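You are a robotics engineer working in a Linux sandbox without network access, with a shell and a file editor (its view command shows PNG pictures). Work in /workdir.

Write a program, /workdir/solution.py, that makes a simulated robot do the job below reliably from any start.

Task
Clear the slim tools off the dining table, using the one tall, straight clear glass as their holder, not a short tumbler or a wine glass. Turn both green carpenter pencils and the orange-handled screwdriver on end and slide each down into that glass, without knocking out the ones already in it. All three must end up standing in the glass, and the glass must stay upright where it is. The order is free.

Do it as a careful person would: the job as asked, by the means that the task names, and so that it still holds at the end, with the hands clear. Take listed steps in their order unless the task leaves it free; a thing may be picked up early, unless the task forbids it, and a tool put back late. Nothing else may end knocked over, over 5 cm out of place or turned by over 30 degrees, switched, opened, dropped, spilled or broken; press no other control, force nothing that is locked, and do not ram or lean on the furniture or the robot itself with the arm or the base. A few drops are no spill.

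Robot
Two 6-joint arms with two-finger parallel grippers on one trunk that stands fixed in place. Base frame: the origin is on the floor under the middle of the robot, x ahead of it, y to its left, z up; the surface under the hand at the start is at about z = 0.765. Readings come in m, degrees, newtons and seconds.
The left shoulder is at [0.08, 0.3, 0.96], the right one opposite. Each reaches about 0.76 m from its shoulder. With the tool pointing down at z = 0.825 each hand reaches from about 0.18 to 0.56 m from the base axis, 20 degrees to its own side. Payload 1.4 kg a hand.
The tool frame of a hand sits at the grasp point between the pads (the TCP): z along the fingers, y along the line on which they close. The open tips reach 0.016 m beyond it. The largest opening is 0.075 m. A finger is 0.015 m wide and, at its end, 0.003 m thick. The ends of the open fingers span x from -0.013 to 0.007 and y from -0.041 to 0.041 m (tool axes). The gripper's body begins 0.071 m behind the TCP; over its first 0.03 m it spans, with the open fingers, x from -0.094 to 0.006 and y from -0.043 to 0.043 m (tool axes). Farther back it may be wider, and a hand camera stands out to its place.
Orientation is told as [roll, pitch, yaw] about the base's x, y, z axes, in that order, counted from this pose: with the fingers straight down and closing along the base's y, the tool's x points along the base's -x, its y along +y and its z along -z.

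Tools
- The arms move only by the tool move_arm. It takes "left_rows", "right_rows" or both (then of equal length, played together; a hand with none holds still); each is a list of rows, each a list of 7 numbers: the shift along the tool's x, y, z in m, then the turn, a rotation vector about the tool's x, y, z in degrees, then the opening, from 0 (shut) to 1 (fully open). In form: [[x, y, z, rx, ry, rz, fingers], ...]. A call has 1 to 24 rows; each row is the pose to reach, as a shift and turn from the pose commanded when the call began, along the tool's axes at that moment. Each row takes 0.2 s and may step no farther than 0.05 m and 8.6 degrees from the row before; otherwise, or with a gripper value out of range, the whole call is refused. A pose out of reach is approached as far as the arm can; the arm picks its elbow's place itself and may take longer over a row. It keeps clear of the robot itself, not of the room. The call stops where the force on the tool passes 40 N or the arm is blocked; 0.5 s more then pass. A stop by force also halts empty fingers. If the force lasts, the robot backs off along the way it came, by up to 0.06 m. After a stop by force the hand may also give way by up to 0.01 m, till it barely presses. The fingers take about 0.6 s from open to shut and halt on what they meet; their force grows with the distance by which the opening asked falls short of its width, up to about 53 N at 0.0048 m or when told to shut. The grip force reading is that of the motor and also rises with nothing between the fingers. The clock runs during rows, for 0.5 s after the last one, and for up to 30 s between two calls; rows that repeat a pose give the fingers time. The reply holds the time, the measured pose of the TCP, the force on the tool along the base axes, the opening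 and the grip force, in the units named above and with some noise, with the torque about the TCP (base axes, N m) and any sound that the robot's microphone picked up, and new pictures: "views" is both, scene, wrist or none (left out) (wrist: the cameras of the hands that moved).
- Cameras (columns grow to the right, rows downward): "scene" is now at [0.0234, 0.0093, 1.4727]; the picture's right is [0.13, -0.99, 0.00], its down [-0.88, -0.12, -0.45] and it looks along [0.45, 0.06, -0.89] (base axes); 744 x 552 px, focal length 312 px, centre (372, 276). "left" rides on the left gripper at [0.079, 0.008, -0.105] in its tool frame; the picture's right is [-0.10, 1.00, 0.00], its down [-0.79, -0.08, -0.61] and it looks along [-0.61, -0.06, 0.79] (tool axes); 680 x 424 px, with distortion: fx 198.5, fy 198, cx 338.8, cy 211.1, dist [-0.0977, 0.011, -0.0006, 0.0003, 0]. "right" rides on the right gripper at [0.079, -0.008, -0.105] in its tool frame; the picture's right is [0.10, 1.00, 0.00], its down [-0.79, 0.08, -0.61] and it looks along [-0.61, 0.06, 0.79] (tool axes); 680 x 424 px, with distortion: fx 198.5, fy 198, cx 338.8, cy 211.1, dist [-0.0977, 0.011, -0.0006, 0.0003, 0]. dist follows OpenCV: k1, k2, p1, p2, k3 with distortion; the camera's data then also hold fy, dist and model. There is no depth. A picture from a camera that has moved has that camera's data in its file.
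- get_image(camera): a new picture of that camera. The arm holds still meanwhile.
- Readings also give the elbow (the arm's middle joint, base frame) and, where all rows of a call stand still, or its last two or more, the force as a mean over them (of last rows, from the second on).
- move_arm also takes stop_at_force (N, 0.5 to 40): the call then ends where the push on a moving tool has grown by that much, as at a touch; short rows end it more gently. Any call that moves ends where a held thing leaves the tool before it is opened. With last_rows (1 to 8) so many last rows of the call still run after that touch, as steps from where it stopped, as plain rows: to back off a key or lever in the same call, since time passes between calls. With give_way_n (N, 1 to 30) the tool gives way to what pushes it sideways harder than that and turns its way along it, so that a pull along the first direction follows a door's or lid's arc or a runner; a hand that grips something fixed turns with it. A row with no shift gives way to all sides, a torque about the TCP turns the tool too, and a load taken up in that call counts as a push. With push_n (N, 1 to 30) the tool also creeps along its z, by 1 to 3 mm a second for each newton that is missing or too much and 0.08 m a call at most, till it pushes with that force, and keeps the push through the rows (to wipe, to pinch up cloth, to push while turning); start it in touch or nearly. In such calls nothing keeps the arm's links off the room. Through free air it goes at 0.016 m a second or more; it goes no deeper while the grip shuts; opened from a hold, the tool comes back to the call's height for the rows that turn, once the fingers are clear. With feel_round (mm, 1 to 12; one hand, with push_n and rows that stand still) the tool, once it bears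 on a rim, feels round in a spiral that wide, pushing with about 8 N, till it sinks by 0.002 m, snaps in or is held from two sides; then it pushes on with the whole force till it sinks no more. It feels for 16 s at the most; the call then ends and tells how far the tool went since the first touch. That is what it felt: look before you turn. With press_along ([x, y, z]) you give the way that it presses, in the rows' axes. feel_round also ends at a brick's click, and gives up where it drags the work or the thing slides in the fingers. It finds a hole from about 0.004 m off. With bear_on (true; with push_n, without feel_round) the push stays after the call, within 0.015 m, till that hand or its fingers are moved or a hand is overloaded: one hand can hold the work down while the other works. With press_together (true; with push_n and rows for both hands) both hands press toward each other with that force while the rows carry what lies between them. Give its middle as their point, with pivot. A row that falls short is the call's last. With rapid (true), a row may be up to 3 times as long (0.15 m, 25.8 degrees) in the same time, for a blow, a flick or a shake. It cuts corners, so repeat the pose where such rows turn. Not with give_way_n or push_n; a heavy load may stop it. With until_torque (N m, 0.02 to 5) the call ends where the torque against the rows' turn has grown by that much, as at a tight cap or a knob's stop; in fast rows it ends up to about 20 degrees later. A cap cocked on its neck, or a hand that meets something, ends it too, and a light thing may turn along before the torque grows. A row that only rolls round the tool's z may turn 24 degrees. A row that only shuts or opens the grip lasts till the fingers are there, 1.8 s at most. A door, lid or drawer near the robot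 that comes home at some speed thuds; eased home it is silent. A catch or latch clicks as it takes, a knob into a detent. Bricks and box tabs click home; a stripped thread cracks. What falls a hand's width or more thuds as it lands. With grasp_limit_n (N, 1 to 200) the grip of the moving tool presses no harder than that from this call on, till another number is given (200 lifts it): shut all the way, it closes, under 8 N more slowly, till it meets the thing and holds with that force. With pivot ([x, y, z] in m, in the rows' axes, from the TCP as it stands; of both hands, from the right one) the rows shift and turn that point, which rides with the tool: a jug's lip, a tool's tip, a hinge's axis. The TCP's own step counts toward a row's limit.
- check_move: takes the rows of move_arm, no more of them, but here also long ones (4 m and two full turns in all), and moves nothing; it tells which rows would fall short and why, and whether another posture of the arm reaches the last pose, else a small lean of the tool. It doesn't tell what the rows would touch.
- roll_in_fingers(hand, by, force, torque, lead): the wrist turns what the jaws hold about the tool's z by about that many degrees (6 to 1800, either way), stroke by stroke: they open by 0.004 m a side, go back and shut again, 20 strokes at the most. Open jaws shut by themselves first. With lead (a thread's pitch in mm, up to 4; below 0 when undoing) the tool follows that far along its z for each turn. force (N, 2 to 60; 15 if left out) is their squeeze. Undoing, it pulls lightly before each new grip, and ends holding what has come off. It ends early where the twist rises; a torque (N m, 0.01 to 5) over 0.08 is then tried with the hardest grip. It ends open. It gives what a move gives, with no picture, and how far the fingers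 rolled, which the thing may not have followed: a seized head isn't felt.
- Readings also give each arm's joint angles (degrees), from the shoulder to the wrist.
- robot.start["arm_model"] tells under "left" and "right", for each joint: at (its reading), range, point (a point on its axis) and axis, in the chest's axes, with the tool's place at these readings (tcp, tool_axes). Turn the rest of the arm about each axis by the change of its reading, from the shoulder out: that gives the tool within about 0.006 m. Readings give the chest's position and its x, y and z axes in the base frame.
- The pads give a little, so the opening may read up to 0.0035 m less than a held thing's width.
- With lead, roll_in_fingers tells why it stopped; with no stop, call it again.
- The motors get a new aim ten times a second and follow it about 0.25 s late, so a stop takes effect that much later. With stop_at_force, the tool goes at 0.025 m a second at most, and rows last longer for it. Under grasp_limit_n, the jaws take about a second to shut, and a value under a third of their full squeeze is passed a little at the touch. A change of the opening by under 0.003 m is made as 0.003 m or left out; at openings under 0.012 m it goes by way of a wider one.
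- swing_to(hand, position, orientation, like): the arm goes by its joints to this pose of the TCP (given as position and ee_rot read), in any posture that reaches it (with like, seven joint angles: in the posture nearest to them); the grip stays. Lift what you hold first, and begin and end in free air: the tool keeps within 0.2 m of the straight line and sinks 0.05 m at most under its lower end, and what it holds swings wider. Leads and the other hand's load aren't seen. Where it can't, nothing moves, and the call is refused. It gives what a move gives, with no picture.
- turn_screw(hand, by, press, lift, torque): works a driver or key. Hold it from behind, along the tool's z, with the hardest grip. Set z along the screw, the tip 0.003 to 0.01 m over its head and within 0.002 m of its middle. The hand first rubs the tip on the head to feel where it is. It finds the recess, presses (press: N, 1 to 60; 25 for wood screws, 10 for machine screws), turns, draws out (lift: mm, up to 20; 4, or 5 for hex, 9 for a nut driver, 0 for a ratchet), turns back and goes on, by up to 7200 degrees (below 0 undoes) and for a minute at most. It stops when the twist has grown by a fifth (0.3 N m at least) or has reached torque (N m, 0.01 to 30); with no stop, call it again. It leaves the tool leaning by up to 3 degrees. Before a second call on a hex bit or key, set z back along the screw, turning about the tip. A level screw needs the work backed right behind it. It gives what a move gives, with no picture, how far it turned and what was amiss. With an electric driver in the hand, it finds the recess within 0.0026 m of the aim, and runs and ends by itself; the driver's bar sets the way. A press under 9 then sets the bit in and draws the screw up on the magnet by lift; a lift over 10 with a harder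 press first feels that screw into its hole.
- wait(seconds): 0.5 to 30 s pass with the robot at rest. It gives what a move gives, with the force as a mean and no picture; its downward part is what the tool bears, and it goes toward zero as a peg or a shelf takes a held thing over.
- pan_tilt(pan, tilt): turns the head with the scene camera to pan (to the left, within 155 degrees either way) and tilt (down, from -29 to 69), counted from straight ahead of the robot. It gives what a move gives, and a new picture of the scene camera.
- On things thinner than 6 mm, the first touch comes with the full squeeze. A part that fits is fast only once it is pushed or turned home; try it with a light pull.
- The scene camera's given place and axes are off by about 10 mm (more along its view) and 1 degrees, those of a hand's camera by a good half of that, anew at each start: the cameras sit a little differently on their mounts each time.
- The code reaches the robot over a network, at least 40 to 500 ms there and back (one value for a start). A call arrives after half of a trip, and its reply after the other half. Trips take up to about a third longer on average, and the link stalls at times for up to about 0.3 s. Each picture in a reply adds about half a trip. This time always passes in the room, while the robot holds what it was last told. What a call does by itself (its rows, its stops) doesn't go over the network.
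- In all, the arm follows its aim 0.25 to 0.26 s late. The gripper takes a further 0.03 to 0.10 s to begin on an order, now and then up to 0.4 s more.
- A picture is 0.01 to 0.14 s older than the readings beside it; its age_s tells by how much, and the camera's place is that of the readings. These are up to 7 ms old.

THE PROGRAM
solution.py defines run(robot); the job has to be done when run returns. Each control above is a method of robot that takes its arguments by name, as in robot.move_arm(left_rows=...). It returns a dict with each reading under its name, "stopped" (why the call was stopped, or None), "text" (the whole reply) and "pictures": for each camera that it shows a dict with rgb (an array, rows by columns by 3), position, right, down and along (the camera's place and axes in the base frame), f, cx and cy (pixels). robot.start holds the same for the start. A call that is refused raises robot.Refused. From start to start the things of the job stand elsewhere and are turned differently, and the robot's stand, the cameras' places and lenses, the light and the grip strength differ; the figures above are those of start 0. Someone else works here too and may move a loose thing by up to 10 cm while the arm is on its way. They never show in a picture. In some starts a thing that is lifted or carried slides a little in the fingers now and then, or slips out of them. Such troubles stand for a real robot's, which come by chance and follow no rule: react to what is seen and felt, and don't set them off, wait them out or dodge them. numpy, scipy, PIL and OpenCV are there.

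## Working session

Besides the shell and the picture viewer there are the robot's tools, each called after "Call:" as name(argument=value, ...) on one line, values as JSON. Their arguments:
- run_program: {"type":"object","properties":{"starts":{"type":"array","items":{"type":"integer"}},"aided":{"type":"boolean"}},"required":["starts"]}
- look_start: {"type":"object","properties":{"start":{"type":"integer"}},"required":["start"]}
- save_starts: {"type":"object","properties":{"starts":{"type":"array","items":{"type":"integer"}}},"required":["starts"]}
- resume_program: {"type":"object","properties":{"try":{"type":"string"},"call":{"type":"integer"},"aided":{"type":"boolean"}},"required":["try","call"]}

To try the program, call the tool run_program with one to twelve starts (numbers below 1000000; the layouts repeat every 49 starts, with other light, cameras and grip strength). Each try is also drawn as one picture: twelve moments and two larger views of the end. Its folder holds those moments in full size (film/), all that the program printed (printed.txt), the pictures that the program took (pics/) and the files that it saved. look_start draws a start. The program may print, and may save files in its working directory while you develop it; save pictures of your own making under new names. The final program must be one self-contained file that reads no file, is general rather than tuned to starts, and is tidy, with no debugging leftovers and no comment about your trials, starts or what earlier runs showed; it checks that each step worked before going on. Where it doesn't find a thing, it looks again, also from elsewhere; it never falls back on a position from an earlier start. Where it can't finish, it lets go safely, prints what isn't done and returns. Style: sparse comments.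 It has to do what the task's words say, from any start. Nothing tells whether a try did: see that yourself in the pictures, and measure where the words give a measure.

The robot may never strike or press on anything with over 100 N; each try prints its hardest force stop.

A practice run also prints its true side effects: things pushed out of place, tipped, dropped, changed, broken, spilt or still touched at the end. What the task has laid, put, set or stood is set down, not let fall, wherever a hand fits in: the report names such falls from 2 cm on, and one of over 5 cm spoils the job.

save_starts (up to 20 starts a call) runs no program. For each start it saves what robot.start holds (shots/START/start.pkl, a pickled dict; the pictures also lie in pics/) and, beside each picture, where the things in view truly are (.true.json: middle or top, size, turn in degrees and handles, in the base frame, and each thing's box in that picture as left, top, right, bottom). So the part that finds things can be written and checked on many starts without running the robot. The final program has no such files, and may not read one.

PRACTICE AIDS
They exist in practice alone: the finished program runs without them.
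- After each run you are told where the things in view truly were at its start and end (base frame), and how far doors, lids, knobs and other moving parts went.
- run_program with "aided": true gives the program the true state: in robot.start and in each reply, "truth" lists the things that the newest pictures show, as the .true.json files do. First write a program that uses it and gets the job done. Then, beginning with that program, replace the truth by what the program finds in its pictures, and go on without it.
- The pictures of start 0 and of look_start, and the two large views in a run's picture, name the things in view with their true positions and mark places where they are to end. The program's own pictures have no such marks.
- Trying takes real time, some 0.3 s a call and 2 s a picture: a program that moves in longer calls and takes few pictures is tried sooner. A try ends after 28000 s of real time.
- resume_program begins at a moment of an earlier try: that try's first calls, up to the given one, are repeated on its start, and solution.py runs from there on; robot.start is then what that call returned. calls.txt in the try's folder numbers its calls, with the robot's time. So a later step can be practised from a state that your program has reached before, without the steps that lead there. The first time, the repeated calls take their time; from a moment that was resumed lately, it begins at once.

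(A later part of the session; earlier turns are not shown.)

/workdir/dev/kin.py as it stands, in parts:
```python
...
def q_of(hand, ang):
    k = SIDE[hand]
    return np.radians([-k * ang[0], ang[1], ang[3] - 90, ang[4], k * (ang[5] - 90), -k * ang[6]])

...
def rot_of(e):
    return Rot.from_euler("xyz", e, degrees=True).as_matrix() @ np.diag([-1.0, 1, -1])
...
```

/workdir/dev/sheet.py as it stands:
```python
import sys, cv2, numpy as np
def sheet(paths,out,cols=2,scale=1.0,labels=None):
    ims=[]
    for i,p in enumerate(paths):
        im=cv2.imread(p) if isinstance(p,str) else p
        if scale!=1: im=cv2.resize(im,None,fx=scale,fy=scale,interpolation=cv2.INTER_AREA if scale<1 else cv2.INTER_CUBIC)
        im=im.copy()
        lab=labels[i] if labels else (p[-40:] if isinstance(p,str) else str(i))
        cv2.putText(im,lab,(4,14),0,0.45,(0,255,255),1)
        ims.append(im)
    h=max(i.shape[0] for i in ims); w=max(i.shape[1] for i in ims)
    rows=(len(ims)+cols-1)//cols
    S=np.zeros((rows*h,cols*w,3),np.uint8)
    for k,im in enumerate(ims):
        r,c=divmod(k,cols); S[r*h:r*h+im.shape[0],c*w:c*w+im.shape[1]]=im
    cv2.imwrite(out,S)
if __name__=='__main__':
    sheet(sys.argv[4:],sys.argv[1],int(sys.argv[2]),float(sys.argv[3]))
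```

Call:
run_program(starts=[3,7,12,27,1,19], aided=true)

```text
start 3: the program ran to its end; ended at 14 s after 8 calls; force stops 0; side effects: screwdriver is still touched; picture: runs/004_start3/film.png
truly, at the start (base frame, m): carpenter pencil middle [0.289, -0.198, 0.768], turned -151.0 degrees; tall glass middle [0.453, -0.026, 0.84], turned -12.0 degrees; carpenter pencil middle [0.333, -0.331, 0.768], turned -31.0 degrees; cross screwdriver middle [0.36, 0.257, 0.78], turned -89.0 degrees; vegetable oil bottle middle [0.6, -0.636, 0.905], turned 101.0 degrees; lid middle [0.6, -0.636, 1.036], turned 101.0 degrees
truly, at the end (base frame, m): carpenter pencil middle [0.289, -0.198, 0.768], turned -151.0 degrees; tall glass middle [0.453, -0.026, 0.84], turned -12.0 degrees; carpenter pencil middle [0.333, -0.331, 0.768], turned -31.0 degrees; cross screwdriver middle [0.359, 0.257, 0.985], turned -88.0 degrees; lid middle [0.6, -0.636, 1.036], turned 101.0 degrees; vegetable oil bottle middle [0.6, -0.636, 0.905], turned 101.0 degrees
left t 1.3 cmd [0.3965 0.2992 0.9956] err [-1.9 -1.  -4.3] [ 0.   0.6 -0.1] [-4.4, 0.7, -3.6] 0.075 None
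right t 2.7 cmd [ 0.3968 -0.3017  0.9945] err [-1.9  0.2 -5.2] [-0.   0.9  0. ] [-5.6, -0.1, -3.8] 0.075 None
left t 5.9 cmd [0.359 0.313 0.99 ] err [ 0.  -0.3 -1.1] [ 0.3  0.4 -0.4] [4.5, 0.0, 2.0] 0.075 None
left t 8.0 cmd [0.359 0.313 0.82 ] err [1.6 0.6 3.6] [ 0.4 -0.7 -0.2] [1.2, -0.7, 1.2] 0.075 None
left t 9.6 cmd [0.359 0.313 0.77 ] err [ 2.3  0.5 10.3] [ 0.2 -0.4 -0.2] [-1.0, 0.7, 8.2] 0.075 None
left t 10.6 cmd [0.359 0.313 0.783] err [-0.4  0.2 -1.9] [ 0.1  0.2 -0.1] [1.4, 0.4, -2.2] 0.075 None
left t 12.0 cmd [0.359 0.313 0.783] err [-0.7  0.  -2.1] [ 0.1  0.2 -0.1] [2.1, -0.1, -0.9] 0.0328 None
left t 14.1 cmd [0.359 0.313 0.993] err [-1.6 -0.4 -7.1] [-0.1  1.2 -0.1] [-1.1, -0.2, -4.4] 0.0328 None

start 7: the program ran to its end; ended at 156 s after 58 calls; force stops 0; side effects: screwdriver is still touched; picture: runs/004_start7/film.png
truly, at the start (base frame, m): carpenter pencil middle [0.364, -0.239, 0.768], turned 14.0 degrees; tall glass middle [0.399, -0.119, 0.84], turned -108.0 degrees; carpenter pencil middle [0.367, -0.445, 0.768], turned -115.0 degrees; cross screwdriver middle [0.342, 0.153, 0.78], turned -1.0 degrees; vegetable oil bottle middle [0.6, -0.586, 0.905], turned 101.0 degrees; lid middle [0.6, -0.586, 1.036], turned 101.0 degrees; elderflower bottle middle [0.6, -0.674, 0.918], turned 109.0 degrees; blue-rimmed plate middle [0.785, 0.1, 0.786], turned 89.0 degrees; blue-rimmed plate middle [0.784, 0.1, 0.78], turned 91.0 degrees; blue-rimmed plate middle [0.784, 0.101, 0.773], turned 91.0 degrees
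truly, at the end (base frame, m): carpenter pencil middle [0.364, -0.239, 0.768], turned 14.0 degrees; tall glass middle [0.399, -0.119, 0.84], turned -108.0 degrees; carpenter pencil middle [0.367, -0.445, 0.768], turned -115.0 degrees; cross screwdriver middle [0.469, 0.08, 0.915], turned 0.0 degrees; lid middle [0.6, -0.586, 1.036], turned 101.0 degrees; vegetable oil bottle middle [0.6, -0.586, 0.905], turned 101.0 degrees; blue-rimmed plate middle [0.785, 0.1, 0.786], turned 89.0 degrees; blue-rimmed plate middle [0.784, 0.1, 0.78], turned 91.0 degrees; blue-rimmed plate middle [0.784, 0.101, 0.773], turned 91.0 degrees; lid middle [0.6, -0.674, 1.06], turned 109.0 degrees; elderflower bottle middle [0.6, -0.674, 0.918], turned 109.0 degrees
 ] [ 0.2  0.1 -0.4] [-4.8, 2.4, -2.2] 0.0311 None
left t 83.1 cmd [0.6101 0.0981 1.0775] err [  0.4  -3.2 -15.9] [ 0.8  2.5 -0.4] [3.9, -3.3, 0.2] 0.0308 None
left t 86.2 cmd [0.3989 0.0737 1.1078] err [ 0.1 -1.3 -7.8] [ 0.7  1.1 -0. ] [1.8, -1.9, 0.7] 0.0308 None
left t 89.1 cmd [0.3433 0.1239 0.9771] err [-0.3  1.6 -2.5] [-0.   1.1  0.3] [2.9, 0.0, -0.6] 0.0308 None
left t 91.3 cmd [0.4161 0.1481 1.0597] err [ 0.1 -1.6 -8.8] [ 0.6  2.1 -0.2] [1.5, -2.3, 0.4] 0.0308 None
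left t 94.0 cmd [0.4426 0.0432 1.0613] err [-3.2  4.  -5.3] [0.9 0.8 0.2] [-3.7, 1.9, -3.5] 0.0308 None
left t 98.5 cmd [0.5764 0.2439 1.097 ] err [-2.8 -3.3 -2.2] [-0.4  0.8 -1. ] [7.1, -3.7, 3.3] 0.0308 None
left t 102.0 cmd [0.3937 0.0896 1.0898] err [ 1.8 -4.1 -9.3] [-0.7  1.4  0. ] [1.5, -4.3, 1.0] 0.0306 None
left t 105.1 cmd [0.5555 0.009  1.0191] err [-5.2  1.4 -5.9] [1.4 1.1 0.2] [0.2, -0.1, 0.7] 0.0306 None
left t 107.8 cmd [0.339  0.1993 1.0874] err [-0.9  0.5 -5.3] [-0.1  1.  -0.2] [1.7, -1.8, 0.9] 0.0304 None
left t 110.5 cmd [0.3602 0.0143 1.0083] err [-2.4  1.7 -4.4] [1.2 0.7 0.2] [-2.8, 0.1, -0.1] 0.0304 None
left t 112.4 cmd [0.3754 0.1736 1.0601] err [ -1.6   1.1 -12.9] [0.1 1.8 0.3] [0.3, -2.0, -3.9] 0.0304 None
left t 114.6 cmd [ 0.3572 -0.0397  1.0543] err [ -2.5   4.6 -10.3] [1.9 1.3 0.1] [0.6, -0.7, 0.3] 0.0304 None
left t 117.8 cmd [0.4712 0.3282 1.0233] err [ 0.9 -1.8 -1. ] [0.3 0.6 0.4] [0.3, -0.6, 0.6] 0.0304 None
left t 120.8 cmd [ 0.3304 -0.0099  1.1062] err [ -2.1   0.4 -10.5] [ 1.3  1.3 -0.3] [4.2, -1.9, 0.2] 0.0304 None
left t 123.9 cmd [0.3987 0.2039 0.9787] err [-2.4 -1.7 -0.5] [-0.3  0.3 -0.8] [-0.7, -0.9, -0.3] 0.0304 None
left t 129.1 cmd [0.6252 0.1187 0.9852] err [-7.4  1.1 -3.8] [0.5 1.5 0.2] [-5.6, 0.0, -1.4] 0.0304 None
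left t 133.4 cmd [0.428  0.149  0.9692] err [-1.4 -2.5 -6.3] [-0.5  1.3 -0.2] [6.2, -6.3, 1.1] 0.0302 None
left t 138.7 cmd [0.6369 0.2603 1.0451] err [  1.1  -0.9 -15.8] [-0.3  2.7  0.3] [4.4, -0.6, -2.3] 0.0302 None
left t 141.8 cmd [0.4943 0.1831 0.9452] err [ 0.1  2.4 -8.1] [0.7 0.7 0.4] [4.8, 1.9, -1.7] 0.0302 None
left t 145.3 cmd [0.264  0.0896 1.0801] err [ 2.7  0.6 -5. ] [0.5 1.9 0.7] [1.9, 0.1, 0.6] 0.0301 None
left t 150.5 cmd [0.452 0.119 0.889] err [-1.2 -0.6  0.9] [-0.3  0.  -0.3] [-5.5, 2.0, -1.9] 0.0292 None
left t 153.8 cmd [0.3272 0.2214 1.0624] err [-2.2  0.5 -2.9] [0.5 1.3 0.4] [0.8, -0.8, 1.3] 0.0292 None
left t 156.0 cmd [0.4401 0.0794 0.9359] err [-1.7  2.  -2.6] [ 0.6  0.7 -0.1] [0.1, -0.5, 1.6] 0.0284 None

start 12: the program ran to its end; ended at 14 s after 8 calls; force stops 0; side effects: none; picture: runs/004_start12/film.png
truly, at the start (base frame, m): carpenter pencil middle [0.366, -0.076, 0.768], turned 83.0 degrees; tall glass middle [0.527, 0.047, 0.84], turned 113.0 degrees; carpenter pencil middle [0.342, -0.232, 0.768], turned -172.0 degrees; cross screwdriver middle [0.359, 0.375, 0.78], turned -43.0 degrees; vegetable oil bottle middle [0.55, -0.486, 0.905], turned 101.0 degrees; elderflower bottle middle [0.55, -0.574, 0.918], turned 109.0 degrees; blue-rimmed plate middle [0.735, 0.2, 0.786], turned 89.0 degrees; blue-rimmed plate middle [0.734, 0.2, 0.78], turned 91.0 degrees; blue-rimmed plate middle [0.734, 0.201, 0.773], turned 91.0 degrees; bottle tray middle [0.55, -0.62, 0.775], turned 90.0 degrees; condiment bottle middle [0.55, -0.662, 0.885], turned 85.0 degrees; wine glass middle [0.788, -0.467, 0.852], turned 93.0 degrees
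truly, at the end (base frame, m): carpenter pencil middle [0.366, -0.076, 0.768], turned 83.0 degrees; tall glass middle [0.527, 0.047, 0.84], turned 113.0 degrees; carpenter pencil middle [0.342, -0.232, 0.768], turned -172.0 degrees; cross screwdriver middle [0.381, 0.314, 0.78], turned -44.0 degrees; lid middle [0.55, -0.486, 1.036], turned 101.0 degrees; vegetable oil bottle middle [0.55, -0.486, 0.905], turned 101.0 degrees; lid middle [0.55, -0.574, 1.06], turned 109.0 degrees; elderflower bottle middle [0.55, -0.574, 0.918], turned 109.0 degrees; lid middle [0.55, -0.662, 0.996], turned 85.0 degrees; condiment bottle middle [0.55, -0.662, 0.885], turned 85.0 degrees; bottle tray middle [0.55, -0.62, 0.775], turned 90.0 degrees; wine glass middle [0.788, -0.467, 0.852], turned 93.0 degrees
left t 1.2 cmd [0.3971 0.3009 0.9969] err [-0.6  0.8 -1.6] [0.  0.5 0.1] [-3.4, -0.2, -2.2] 0.0752 None
right t 2.4 cmd [ 0.3984 -0.2997  0.9958] err [-0.3 -1.8 -3.8] [-0.   0.7  0. ] [-4.0, 0.3, -2.5] 0.0752 None
left t 6.7 cmd [0.318 0.414 0.99 ] err [-0.3  0.5 -0.6] [-0.1  0.4 -0.5] [4.0, 2.2, 1.8] 0.0752 None
left t 8.4 cmd [0.318 0.414 0.82 ] err [ 2.5 -0.1  2.7] [ 0.5 -0.5 -0.1] [-1.2, 0.9, 1.8] 0.0752 None
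left t 9.7 cmd [0.318 0.414 0.77 ] err [ 1.8  0.7 10.4] [ 0.2 -0.3 -0.1] [-4.1, -1.7, 15.2] 0.0752 None
left t 10.5 cmd [0.318 0.414 0.783] err [ 1.7  1.  -1.9] [ 0.1 -0.3 -0. ] [-0.1, 0.5, 1.0] 0.0752 None
left t 11.7 cmd [0.318 0.414 0.783] err [ 2.3  0.1 -1.8] [ 0.2 -0.2 -0. ] [1.0, 1.0, 0.1] 0.0 None
left t 13.6 cmd [0.318 0.414 0.993] err [-0.8 -4.3 -5.3] [-0.4  0.6 -0. ] [-2.3, -0.8, -3.1] 0.0 None

start 27: the program crashed; ended at 3 s after 2 calls; force stops 0; side effects: none; picture: runs/004_start27/film.png
truly, at the start (base frame, m): carpenter pencil middle [0.385, -0.407, 0.768], turned -163.0 degrees; tall glass middle [0.326, -0.211, 0.84], turned 55.0 degrees; carpenter pencil middle [0.442, -0.562, 0.768], turned -111.0 degrees; cross screwdriver middle [0.498, -0.042, 0.78], turned -171.0 degrees; vegetable oil bottle middle [0.6, -0.586, 0.905], turned 101.0 degrees; lid middle [0.6, -0.586, 1.036], turned 101.0 degrees; elderflower bottle middle [0.6, -0.674, 0.918], turned 109.0 degrees; blue-rimmed plate middle [0.785, 0.1, 0.786], turned 89.0 degrees; blue-rimmed plate middle [0.784, 0.1, 0.78], turned 91.0 degrees
truly, at the end (base frame, m): carpenter pencil middle [0.385, -0.407, 0.768], turned -163.0 degrees; tall glass middle [0.326, -0.211, 0.84], turned 55.0 degrees; carpenter pencil middle [0.442, -0.562, 0.768], turned -111.0 degrees; cross screwdriver middle [0.498, -0.042, 0.78], turned -171.0 degrees; lid middle [0.6, -0.586, 1.036], turned 101.0 degrees; vegetable oil bottle middle [0.6, -0.586, 0.905], turned 101.0 degrees; lid middle [0.6, -0.674, 1.06], turned 109.0 degrees; elderflower bottle middle [0.6, -0.674, 0.918], turned 109.0 degrees
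left t 1.2 cmd [0.3969 0.301  0.9951] err [-1.3 -1.1 -7.1] [ 0.   1.  -0.2] [-1.5, -0.1, -3.7] 0.075 None
right t 2.5 cmd [ 0.3969 -0.3029  0.9942] err [-1.7 -0.3 -2.3] [-0.   0.7 -0. ] [-6.5, -0.2, -3.1] 0.075 None
Traceback (most recent call last):
  File "solution.py", line 97, in run
    L.go(h+[0,0,0.21],R,joint=True,views="both")
    ~~~~^^^^^^^^^^^^^^^^^^^^^^^^^^^^^^^^^^^^^^^^
  File "solution.py", line 66, in go
    poses=[fk(s.h,q0+(q1-q0)*i/n) for i in range(n+1)]
                      ~~^~~
TypeError: unsupported operand type(s) for -: 'NoneType' and 'float'

start 1: the program crashed; ended at 2 s after 2 calls; force stops 0; side effects: none; picture: runs/004_start1/film.png
truly, at the start (base frame, m): carpenter pencil middle [0.094, -0.48, 0.768], turned 147.0 degrees; tall glass middle [0.224, -0.233, 0.84], turned 108.0 degrees; carpenter pencil middle [0.151, -0.575, 0.768], turned -132.0 degrees; cross screwdriver middle [0.409, -0.092, 0.78], turned 58.0 degrees; blue-rimmed plate middle [0.697, -0.414, 0.786], turned 44.0 degrees; blue-rimmed plate middle [0.696, -0.413, 0.78], turned 46.0 degrees; blue-rimmed plate middle [0.697, -0.413, 0.773], turned 46.0 degrees; tumbler middle [0.602, -0.687, 0.813], turned 46.0 degrees
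truly, at the end (base frame, m): carpenter pencil middle [0.094, -0.48, 0.768], turned 147.0 degrees; tall glass middle [0.224, -0.233, 0.84], turned 108.0 degrees; carpenter pencil middle [0.151, -0.575, 0.768], turned -132.0 degrees; cross screwdriver middle [0.409, -0.092, 0.78], turned 58.0 degrees; blue-rimmed plate middle [0.697, -0.414, 0.786], turned 44.0 degrees; blue-rimmed plate middle [0.696, -0.413, 0.78], turned 46.0 degrees; blue-rimmed plate middle [0.697, -0.413, 0.773], turned 46.0 degrees; tumbler middle [0.602, -0.687, 0.813], turned 46.0 degrees
left t 1.2 cmd [0.3981 0.3012 0.9953] err [-1.  -0.2 -4.1] [ 0.   0.5 -0.1] [-5.3, 0.2, -3.1] 0.075 None
right t 2.4 cmd [ 0.4954 -0.3005  0.9839] err [ -0.4   0.6 -55.4] [ 0.  -0.4  0.1] [8.8, 0.2, 2.4] 0.075 None
Traceback (most recent call last):
  File "solution.py", line 97, in run
    L.go(h+[0,0,0.21],R,joint=True,views="both")
    ~~~~^^^^^^^^^^^^^^^^^^^^^^^^^^^^^^^^^^^^^^^^
  File "solution.py", line 66, in go
    poses=[fk(s.h,q0+(q1-q0)*i/n) for i in range(n+1)]
                      ~~^~~
TypeError: unsupported operand type(s) for -: 'float' and 'NoneType'

start 19: the program ran to its end; ended at 160 s after 58 calls; force stops 0; side effects: screwdriver is still touched; picture: runs/004_start19/film.png
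truly, at the start (base frame, m): carpenter pencil middle [0.316, -0.134, 0.768], turned 98.0 degrees; tall glass middle [0.583, 0.093, 0.84], turned 13.0 degrees; carpenter pencil middle [0.416, -0.322, 0.768], turned 109.0 degrees; cross screwdriver middle [0.368, 0.296, 0.78], turned 6.0 degrees; vegetable oil bottle middle [0.6, -0.536, 0.905], turned 101.0 degrees; lid middle [0.6, -0.536, 1.036], turned 101.0 degrees; elderflower bottle middle [0.6, -0.624, 0.918], turned 109.0 degrees; lid middle [0.6, -0.624, 1.06], turned 109.0 degrees; blue-rimmed plate middle [0.785, 0.15, 0.786], turned 89.0 degrees; blue-rimmed plate middle [0.784, 0.15, 0.78], turned 91.0 degrees; blue-rimmed plate middle [0.784, 0.151, 0.773], turned 91.0 degrees; bottle tray middle [0.6, -0.67, 0.775], turned 90.0 degrees
truly, at the end (base frame, m): carpenter pencil middle [0.316, -0.134, 0.768], turned 98.0 degrees; tall glass middle [0.583, 0.093, 0.84], turned 13.0 degrees; carpenter pencil middle [0.416, -0.322, 0.768], turned 109.0 degrees; cross screwdriver middle [0.361, 0.061, 0.909], turned -44.0 degrees; lid middle [0.6, -0.536, 1.036], turned 101.0 degrees; vegetable oil bottle middle [0.6, -0.536, 0.905], turned 101.0 degrees; lid middle [0.6, -0.624, 1.06], turned 109.0 degrees; elderflower bottle middle [0.6, -0.624, 0.918], turned 109.0 degrees
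6 0.1] [-0.1, -0.7, 1.2] 0.0312 None
left t 82.5 cmd [0.3754 0.1736 1.0601] err [-3.4 -2.7 -9.5] [ 0.1  1.8 -0.1] [1.3, -2.0, 0.1] 0.0312 None
left t 85.0 cmd [ 0.3572 -0.0397  1.0543] err [ -1.1   4.1 -10. ] [ 1.6  1.4 -0.1] [-1.3, 2.5, -0.1] 0.0312 None
left t 88.3 cmd [0.4712 0.3282 1.0233] err [-0.6  0.6 -5.4] [-0.2  1.   0.3] [0.8, -0.2, 1.1] 0.0312 None
left t 91.6 cmd [ 0.3304 -0.0099  1.1062] err [ -1.7   1.9 -11.8] [ 1.6  1.3 -0.2] [1.0, -0.3, -2.6] 0.0312 None
left t 94.9 cmd [0.3987 0.2039 0.9787] err [-2.2 -2.3 -0.8] [-0.3  0.4 -0.8] [-2.5, 0.6, -0.8] 0.0312 None
left t 97.1 cmd [0.428  0.149  0.9692] err [-4.4  0.2 -2.2] [-0.8  1.   0.6] [-4.4, 3.2, -1.2] 0.0312 None
left t 103.8 cmd [0.264  0.0896 1.0801] err [ 0.4 -0.9 -5.1] [0.5 2.2 0.2] [0.7, -1.3, 0.5] 0.0312 None
left t 107.5 cmd [ 0.4498 -0.0587  0.9654] err [-2.2  2.4 -3.7] [ 0.4  0.6 -0.5] [-4.2, 5.5, -2.3] 0.0312 None
left t 110.8 cmd [0.3272 0.2214 1.0624] err [-2.  -0.7 -3.4] [0.2 1.4 0.3] [2.4, -0.4, 1.8] 0.0312 None
left t 113.0 cmd [0.3591 0.1468 0.9579] err [-1.2  0.8 -2.5] [ 0.2  1.1 -0.1] [1.3, 0.6, 0.7] 0.0312 None
left t 116.3 cmd [0.4163 0.3984 1.0707] err [ 0.5 -1.2 -5.6] [ 0.4  2.1 -0.4] [3.1, -1.1, 0.8] 0.0312 None
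left t 122.0 cmd [0.3789 0.1302 0.905 ] err [-2.8  2.9 -0.2] [0.3 0.5 0.6] [1.0, 0.9, -0.1] 0.0312 None
left t 128.0 cmd [0.4391 0.3421 1.0674] err [-1.  -3.5 -8.3] [-0.   2.2 -0.7] [2.4, -1.8, -1.6] 0.0312 None
left t 131.1 cmd [0.3535 0.0762 0.8948] err [-1.1  1.5  0.6] [ 0.2  0.  -0.1] [-4.4, 2.8, -1.3] 0.0312 None
left t 134.0 cmd [0.4754 0.3346 0.8453] err [-4.  -0.5  0.2] [0.1 0.5 0.2] [-5.1, -1.0, -0.7] 0.0312 None
left t 136.5 cmd [0.3216 0.2611 0.9836] err [ 1.3  0.8 -1.6] [0.6 0.5 0.3] [2.4, 0.1, 1.0] 0.0312 None
left t 139.1 cmd [0.335  0.0405 1.0393] err [-2.8  2.6 -3.6] [ 0.7  1.3 -0.3] [3.0, -0.8, 1.6] 0.0312 None
left t 141.8 cmd [0.415  0.1247 1.1168] err [-1.3  2.  -3.5] [0.8 0.8 0.7] [-4.5, -0.4, -4.2] 0.0312 None
left t 148.0 cmd [0.4038 0.1652 1.0099] err [-2.4  0.6 -5.8] [ 0.3  1.5 -0.2] [2.5, -0.5, 0.3] 0.0312 None
left t 151.2 cmd [0.3821 0.3248 1.0663] err [-3.  -4.1 -5.2] [-0.2  1.7 -0.2] [1.2, -1.6, 0.3] 0.0312 None
left t 154.3 cmd [0.4474 0.0051 1.0875] err [-0.9  4.1 -9.8] [1.  2.  0.5] [-1.7, 1.1, -2.5] 0.0312 None
left t 157.0 cmd [ 0.3518 -0.0177  1.0808] err [-0.3  2.5 -3.1] [ 0.8  0.6 -0.1] [-3.2, 3.1, -4.0] 0.0312 None
left t 159.4 cmd [0.3286 0.0933 0.9267] err [-2.5 -1.5 -2.9] [ 0.6  1.3 -0. ] [3.1, -2.7, 0.8] 0.0312 None
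```

```bash
cd /workdir; cat > dev/fit1.py <<'E'
import sys,pickle; sys.path.insert(0,'dev')
from kin import *
from scipy.optimize import least_squares
np.set_printoptions(precision=1,suppress=True,linewidth=200)
for run in sys.argv[1:]:
    L=pickle.load(open(f'runs/{run}/log.pkl','rb'))
    print(run)
    for e in L[:30]:
        r=e['rep'];h=e['hand']
        t=[t for t in r['truth'] if 'screw' in t['name']][0]
        p=np.array(r[h+'_position']);R=rot_of(r[h+'_ee_rot'])
        H=np.array(t['handles'][0]);C=np.array(t['centre']);d=(C-H)/np.linalg.norm(C-H)
        print(np.degrees(q_of(h,r[h+'_joint angles'])).round(0),'tool:',R.T@(H-p)*1000,np.degrees(R.T@d)[1:],'world',(H-p)*1000,t['yaw'],t['tilt'],r[h+'_width'])
E
python3 dev/fit1.py 004_start7 004_start19
```

```text
004_start7
[-29.  33. -31.  46.  16. -16.] tool: [4.8 2.  2.6] [1.2 6.4] world [-1.3  2.2 -5.2] -5.0 39 0.0313
[-18.  37. -34.  32. -25.  15.] tool: [ 6.1 -2.2  1.4] [1.9 7.4] world [-3.  -0.1 -5.9] -42.0 52 0.0313
[ 16.  -7.  24.  -0. -41. -12.] tool: [ 5.1 -0.2  2.7] [2.4 7.5] world [ 0.5 -2.7 -5.1] 26.0 66 0.0313
[-50.   2.  24.   4.  23. -13.] tool: [6.6 1.7 1.2] [0.9 8.5] world [-1.   2.3 -6.5] -21.0 55 0.0313
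[  3. -27.  41.  35. -55.  43.] tool: [ 6.  -2.4  0.5] [ 2.7 11.8] world [-3.2  0.7 -5.6] -57.0 52 0.0311
[  9.  35. -31.  47. -23.  26.] tool: [ 5.8 -3.1  2.7] [ 2.4 12.2] world [-3.4 -1.8 -6. ] -23.0 32 0.0311
[-34. -26.  27.  54.  51. -47.] tool: [5.1 1.3 3.3] [ 1.7 12.3] world [-0.5  1.2 -6.1] 32.0 47 0.0311
[-43. -34.  50.  12.  59. -23.] tool: [6.2 1.5 3.3] [ 0.1 12. ] world [ 1.1  2.  -6.8] 19.0 64 0.0311
[-21.  31. -11.  48.  20. -40.] tool: [6.5 0.6 2.5] [ 1.5 15.1] world [-4.3 -1.2 -5.4] 25.0 17 0.0311
[-13.  27. -12.  80.  20. -31.] tool: [ 3.7 -1.7  2.1] [ 2.1 14.5] world [-3.  -1.8 -2.9] 23.0 30 0.0311
[-25.  10.   8.  77.  50. -96.] tool: [ 2.8 -0.6  4. ] [ 1.9 13.8] world [ 1.   1.  -4.7] 71.0 37 0.0311
[ -0.  38. -43.  81. -36.  66.] tool: [ 6.6 -3.4  1.3] [ 2.1 16.3] world [-4.7  3.  -5.1] -69.0 23 0.0311
[-29.   4.  28.  -8. -35.  76.] tool: [10.6 -6.5 -0.4] [ 1.4 18.3] world [  4.    6.2 -10. ] -125.0 70 0.0311
[  1.  44. -46.  41. -47.  31.] tool: [10.9 -2.3  1.4] [ 2.2 24.1] world [ -3.9   1.4 -10.4] -50.0 39 0.0311
[-15.  48. -32.  73.  -0.  65.] tool: [11.  -2.   1.5] [ 0.8 26.6] world [-4.  10.4 -1.5] -78.0 30 0.0311
[-13.  32. -14.  25. -17.  15.] tool: [12.1 -2.7  1. ] [ 2.5 28.2] world [-7.4  1.9 -9.8] -34.0 21 0.0311
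[ -33.   -5.   37.   48.    7. -103.] tool: [ 3.4 -0.4  0.7] [ 3.  29.6] world [-0.6 -3.3 -0.9] 67.0 26 0.0311
[ 10.  37. -24.  44. -50.  49.] tool: [10.1 -2.9  0.2] [ 2.1 30.4] world [-5.4  2.7 -8.6] -53.0 26 0.0311
[-29.  -7.   8.  50.  48. -42.] tool: [9.3 1.4 2.1] [ 0.5 32.9] world [-3.3 -0.3 -9.1] 32.0 26 0.0311
[  4.  26. -18.  46. -19.  24.] tool: [10.8 -2.9  0.4] [ 2.2 32.8] world [-8.5  0.9 -7.2] -25.0 9 0.0311
[-51. -12.  30.  49.  28.  29.] tool: [13.2 -2.3  0.2] [ 0.7 39.2] world [-4.7 12.2 -3.1] -50.0 55 0.0311
[-38.  34. -16.  59.  14. -58.] tool: [ 9.8  1.5 -0. ] [ 1.  39.3] world [-9.2 -2.2 -3.1] 21.0 27 0.0311
[-30.  26.   8. -24.  22.  69.] tool: [10.7 -7.9  0.1] [-1.  41.1] world [ -0.5   8.1 -10.6] -49.0 80 0.0308
[-19. -16.  42. -20. -38.   3.] tool: [14.3 -1.9 -3.3] [ 0.9 41.3] world [ -4.    2.6 -14. ] -57.0 39 0.0308
[-24. -22.  47.  22. -31.  86.] tool: [14.1 -6.1 -3.6] [ 0.5 40.4] world [ 3.  13.5 -7.6] -100.0 49 0.0308
[-21. -22.  63. -31. -20.  99.] tool: [10.4 -7.5 -2.2] [ 0.1 41.2] world [ 4.8 10.5 -5.9] -86.0 95 0.0308
[-30.   0.  15.  20. -19.  46.] tool: [15.5 -3.9 -3.3] [ 1.2 41.7] world [ -2.4  11.8 -11. ] -75.0 36 0.0308
[-18.  40. -55.  70.  48. -46.] tool: [13.  -0.8 -0.2] [-0.2 41.9] world [ -4.6  -5.6 -10.8] 44.0 14 0.0308
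[-53.  22. -19.  71.  53.  16.] tool: [13.7 -2.4 -0.1] [-0.4 42.8] world [-7.5 11.5 -2.5] -21.0 74 0.0306
[-26.  31. -17.  24. -19.  14.] tool: [15.5 -2.8 -2.7] [ 1.1 44. ] world [ -9.3   6.6 -11.2] -49.0 10 0.0306
004_start19
[-30.  34. -32.  46.  16. -16.] tool: [3.8 1.9 5.1] [-1.7  0.1] world [ 1.1  1.8 -6.3] -10.0 44 0.0328
[-50.   3.  23.   5.  22. -13.] tool: [5.4 3.4 5.2] [-2.1  0.4] world [ 3.2  2.3 -7.2] -28.0 61 0.0328
[  4. -27.  41.  36. -55.  44.] tool: [5.5 0.9 5.8] [-0.7  1.5] world [ 2.  -2.1 -7.5] -62.0 62 0.0328
[ 10.  36. -32.  48. -23.  26.] tool: [ 3.5 -3.   6.7] [-0.4  1.4] world [ 0.6 -3.6 -7.3] -26.0 42 0.0328
[-34. -26.  26.  54.  50. -47.] tool: [0.4 1.9 3.8] [-1.9 -1.8] world [ 1.6  3.2 -2.3] 26.0 60 0.0328
[-44. -34.  50.  12.  59. -24.] tool: [1.9 1.8 4.3] [-1.4 -1.3] world [ 3.   2.9 -2.8] 7.0 77 0.0328
[-13.  26. -12.  80.  20. -31.] tool: [-1.1 -0.3  1.1] [-1.1 -1.2] world [ 1.2  0.4 -1. ] 14.0 21 0.0328
[-25.  10.   9.  77.  51. -96.] tool: [-2.6 -1.7 -0.4] [-2.2 -1.2] world [2.1 0.6 2.2] 65.0 52 0.0312
[ -0.  39. -43.  80. -36.  66.] tool: [ 1.7 -1.3  3.6] [-0.   2.2] world [-1.  -1.3 -3.9] -72.0 35 0.0312
[  1.  45. -47.  42. -47.  32.] tool: [ 5.  -0.4  6.4] [-0.3  2.4] world [ 1.7 -3.1 -7.3] -54.0 61 0.0312
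[-13.  32. -15.  25. -18.  15.] tool: [4.9 0.4 3.7] [-1.7  3.3] world [-0.1  0.5 -6.1] -37.0 47 0.0312
[ 10.  38. -24.  43. -50.  49.] tool: [ 4.5 -0.3  4.5] [-0.1  2.8] world [ 0.5 -1.3 -6.2] -55.0 54 0.0312
[-29.  -7.   8.  50.  48. -42.] tool: [0.9 1.9 0.1] [-2.4  0.8] world [-1.3  1.4 -0.8] 26.0 59 0.0312
[  4.  26. -18.  46. -19.  24.] tool: [ 3.  -2.2  2.9] [-0.6  2.7] world [-1.4 -1.8 -4.1] -27.0 38 0.0312
[-50. -12.  31.  49.  28.  30.] tool: [3.6 2.5 1.1] [-1.6  2.3] world [1.8 4.2 0.1] -77.0 43 0.0312
[-38.  34. -16.  59.  14. -58.] tool: [0.  1.9 2.4] [-1.8  1.2] world [ 0.   1.9 -2.4] 21.0 17 0.0312
[-20. -16.  41. -20. -38.   2.] tool: [8.2 1.7 3.9] [0.6 3.9] world [ 3.  -2.  -8.5] -50.0 81 0.0312
[-24. -21.  47.  22. -30.  86.] tool: [ 6.5 -3.4  2. ] [-1.2  4.5] world [ 2.1  3.8 -6.2] -129.0 55 0.0312
[-21. -22.  63. -31. -19.  99.] tool: [ 1.7 -7.3  3. ] [-0.9  3.7] world [ 2.9  0.7 -7.5] -128.0 88 0.0312
[-53.  21. -18.  71.  54.  17.] tool: [ 0.2  3.3 -0.5] [-2.1  4.1] world [1.2 1.  3. ] -61.0 65 0.0312
[-40. -18.  18.  52.  34.  17.] tool: [3.3 1.1 0.2] [-2.4  6.2] world [-0.9  3.2 -1. ] -53.0 55 0.0312
[-32.  -8.  46. -20. -32.  10.] tool: [8.4 2.4 3.6] [-0.4  7. ] world [ 2.6 -0.1 -9.1] -65.0 67 0.0312
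[ -9. -26.  40.  15. -31.  15.] tool: [7.9 0.2 3.5] [0.3 9.6] world [ 0.   0.1 -8.6] -42.0 56 0.0312
[-52.  -7.  40. -19.   5.  14.] tool: [11.   1.9  1.8] [-0.8  9.6] world [  2.9   3.6 -10.3] -81.0 70 0.0312
[ 19.  -7.  44. -19. -43.  12.] tool: [ 9.  -0.5  5.1] [ 0.2 10.6] world [ 2.4 -1.8 -9.9] -22.0 65 0.0312
[-40.  -7.  13.  34.  -8. -62.] tool: [5.4 6.4 5.1] [ 0.2 12.3] world [-2.7 -1.  -9.4] 15.0 35 0.0312
[-17.  18.  -7.  81.  17. -95.] tool: [6.1 0.3 0.2] [-1.  15.5] world [-1.5 -5.6 -1.9] 77.0 12 0.0312
[-36.  26. -10.  76.  46. -92.] tool: [ 2.9 -0.8 -0.2] [-1.1 16.4] world [-0.6 -2.2 -2. ] 54.0 32 0.0312
[-26. -50.  70. -24. -37.  -4.] tool: [13.1  3.7  2.8] [ 0.9 18.7] world [  4.6  -1.7 -13. ] -54.0 74 0.0312
[-46.  35. -23.  45.  22. -44.] tool: [5.8 4.2 3.3] [-0.5 17.4] world [-2.6  3.3 -6.7] 3.0 20 0.0312
```

```bash
cd /workdir; python3 dev/sheet.py dev/a.png 2 1 runs/003_start3/pics/{005,016}_left.png shots/{10,18,23,26}/pics/000_right.png
```

```text
(no output)
```

View /workdir/dev/a.png

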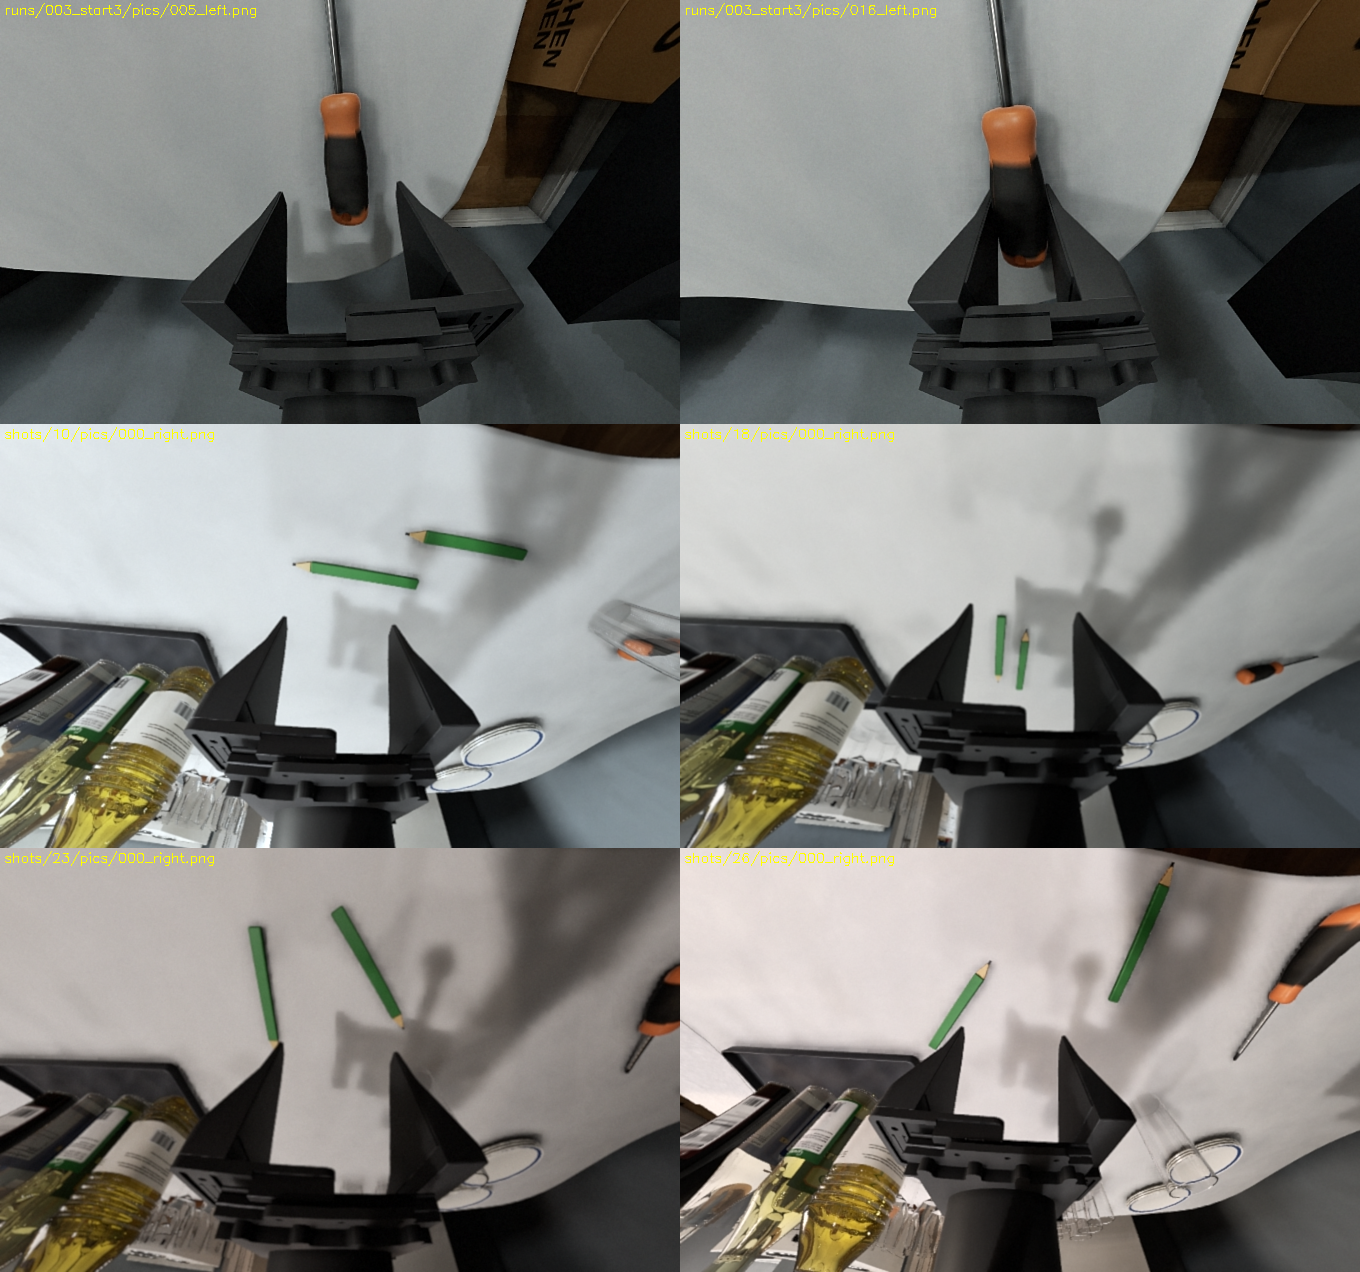

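```bash
cd /workdir; cat > dev/vis.py <<'E'
import cv2
import numpy as np
from scipy.optimize import least_squares
from scipy.spatial.transform import Rotation as Rot

TABLE = 0.765
GLASS_H, RIM_R = 0.15, 0.031
GREEN_LEN = 0.12

def unit(v):
    v = np.asarray(v, float)
    return v / np.linalg.norm(v, axis=-1, keepdims=True)

class View:
    def __init__(self, pic):
        self.pos = np.array(pic["position"], float)
        u, _, vt = np.linalg.svd(np.c_[pic["right"], pic["down"], pic["along"]])
        self.R = u @ vt
        self.f = np.array([pic["f"], pic.get("fy", pic["f"])], float)
        self.c = np.array([pic["cx"], pic["cy"]], float)
        self.k = np.array(pic.get("dist", np.zeros(5)), float)
        rgb = np.asarray(pic["rgb"])[..., :3].astype(np.float32)
        self.h, self.w = rgb.shape[:2]
        top, low = rgb.max(2), rgb.min(2)
        plain = (top - low < 0.35 * top) & (top > np.percentile(top, 60)) & (top < 250)
        white = np.median(rgb[plain], axis=0) if plain.sum() > 500 else np.full(3, 160.0)
        self.rgb = rgb * (1 / white).astype(np.float32)
        self.grey = self.rgb.mean(2)

    def bend(self, n):
        k1, k2, p1, p2, k3 = self.k
        x, y = n[..., 0], n[..., 1]
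        r2 = x * x + y * y
        g = 1 + r2 * (k1 + r2 * (k2 + r2 * k3))
        return np.stack([x * g + 2 * p1 * x * y + p2 * (r2 + 2 * x * x), y * g + p1 * (r2 + 2 * y * y) + 2 * p2 * x * y], -1)

    def project(self, pts):
        c = (np.asarray(pts, float) - self.pos) @ self.R
        n = np.clip(c[..., :2] / np.maximum(c[..., 2:], 1e-4), -4, 4)
        return self.bend(n) * self.f + self.c

    def local_rays(self, uv):
        d = (np.asarray(uv, float) - self.c) / self.f
        n = d.copy()
        if self.k.any():
            for _ in range(14):
                n = n + (d - self.bend(n))
        return unit(np.concatenate([n, np.ones_like(n[..., :1])], -1))

    def rays(self, uv):
        return self.local_rays(uv) @ self.R.T

    def on_plane(self, uv, z):
        d = self.rays(uv)
        return self.pos + d * ((z - self.pos[2]) / np.minimum(d[..., 2:], -1e-3))

    def inside(self, uv, margin=2):
        return (uv[..., 0] > margin) & (uv[..., 0] < self.w - 1 - margin) & (uv[..., 1] > margin) & (uv[..., 1] < self.h - 1 - margin)

    def sample(self, img, uv):
        flat = np.asarray(uv, np.float32).reshape(-1, 2)
        n = len(flat)
        pad = np.zeros((-(-n // 1000) * 1000, 2), np.float32)
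        pad[:n] = flat
        out = cv2.remap(img, pad.reshape(-1, 1000, 2), None, cv2.INTER_LINEAR, borderMode=cv2.BORDER_REPLICATE)
        return out.reshape((-1,) + img.shape[2:])[:n].reshape(np.shape(uv)[:-1] + img.shape[2:])

    def green(self):
        r, g, b = cv2.split(cv2.GaussianBlur(self.rgb, (0, 0), 0.6))
        return (g - np.maximum(r, b)) / (g + 0.08)

    def orange(self):
        r, g, b = cv2.split(cv2.GaussianBlur(self.rgb, (0, 0), 0.6))
        return (r - np.maximum(g, b)) / (r + 0.12)

def blobs(mask, least):
    n, lab, stats, _ = cv2.connectedComponentsWithStats(mask.astype(np.uint8))
    for i in range(1, n):
        if stats[i, 4] >= least:
            x, y, w, h = stats[i, :4]
            v, u = np.nonzero(lab[y:y + h, x:x + w] == i)
            yield np.c_[u + x, v + y].astype(float)
E
cat > dev/common.py <<'E'
import sys,json,pickle,glob,os,cv2
sys.path.insert(0,'/workdir/dev')
import numpy as np
from sheet import sheet
np.set_printoptions(precision=3,suppress=True,linewidth=200)
def start(s): return pickle.load(open(f'/workdir/shots/{s}/start.pkl','rb'))
def truth(s):
    th={}
    for c in ['scene','left','right']:
        for t in json.load(open(f'/workdir/shots/{s}/pics/000_{c}.true.json'))['things']: th[(t['name'],tuple(t['centre']))]=t
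    return list(th.values())
def loadpic(p):
    d=json.load(open(p[:-4]+'.json')); d['rgb']=cv2.imread(p)[...,::-1].copy(); return d
E
cat > dev/t1.py <<'E'
from common import *
from vis import *
ims=[]
for s,c in [(0,'scene'),(10,'scene'),(25,'scene'),(12,'left'),(26,'right'),(4,'left')]:
    v=View(start(s)['pictures'][c])
    g,o=v.green(),v.orange()
    im=np.dstack([v.grey*60,np.clip(g*500,0,255)+0*v.grey,np.clip(o*450,0,255)]).clip(0,255).astype(np.uint8)
    ims.append(im)
sheet(ims,'dev/a.png',3,0.7)
E
python3 dev/t1.py
```

```text
(no output)
```

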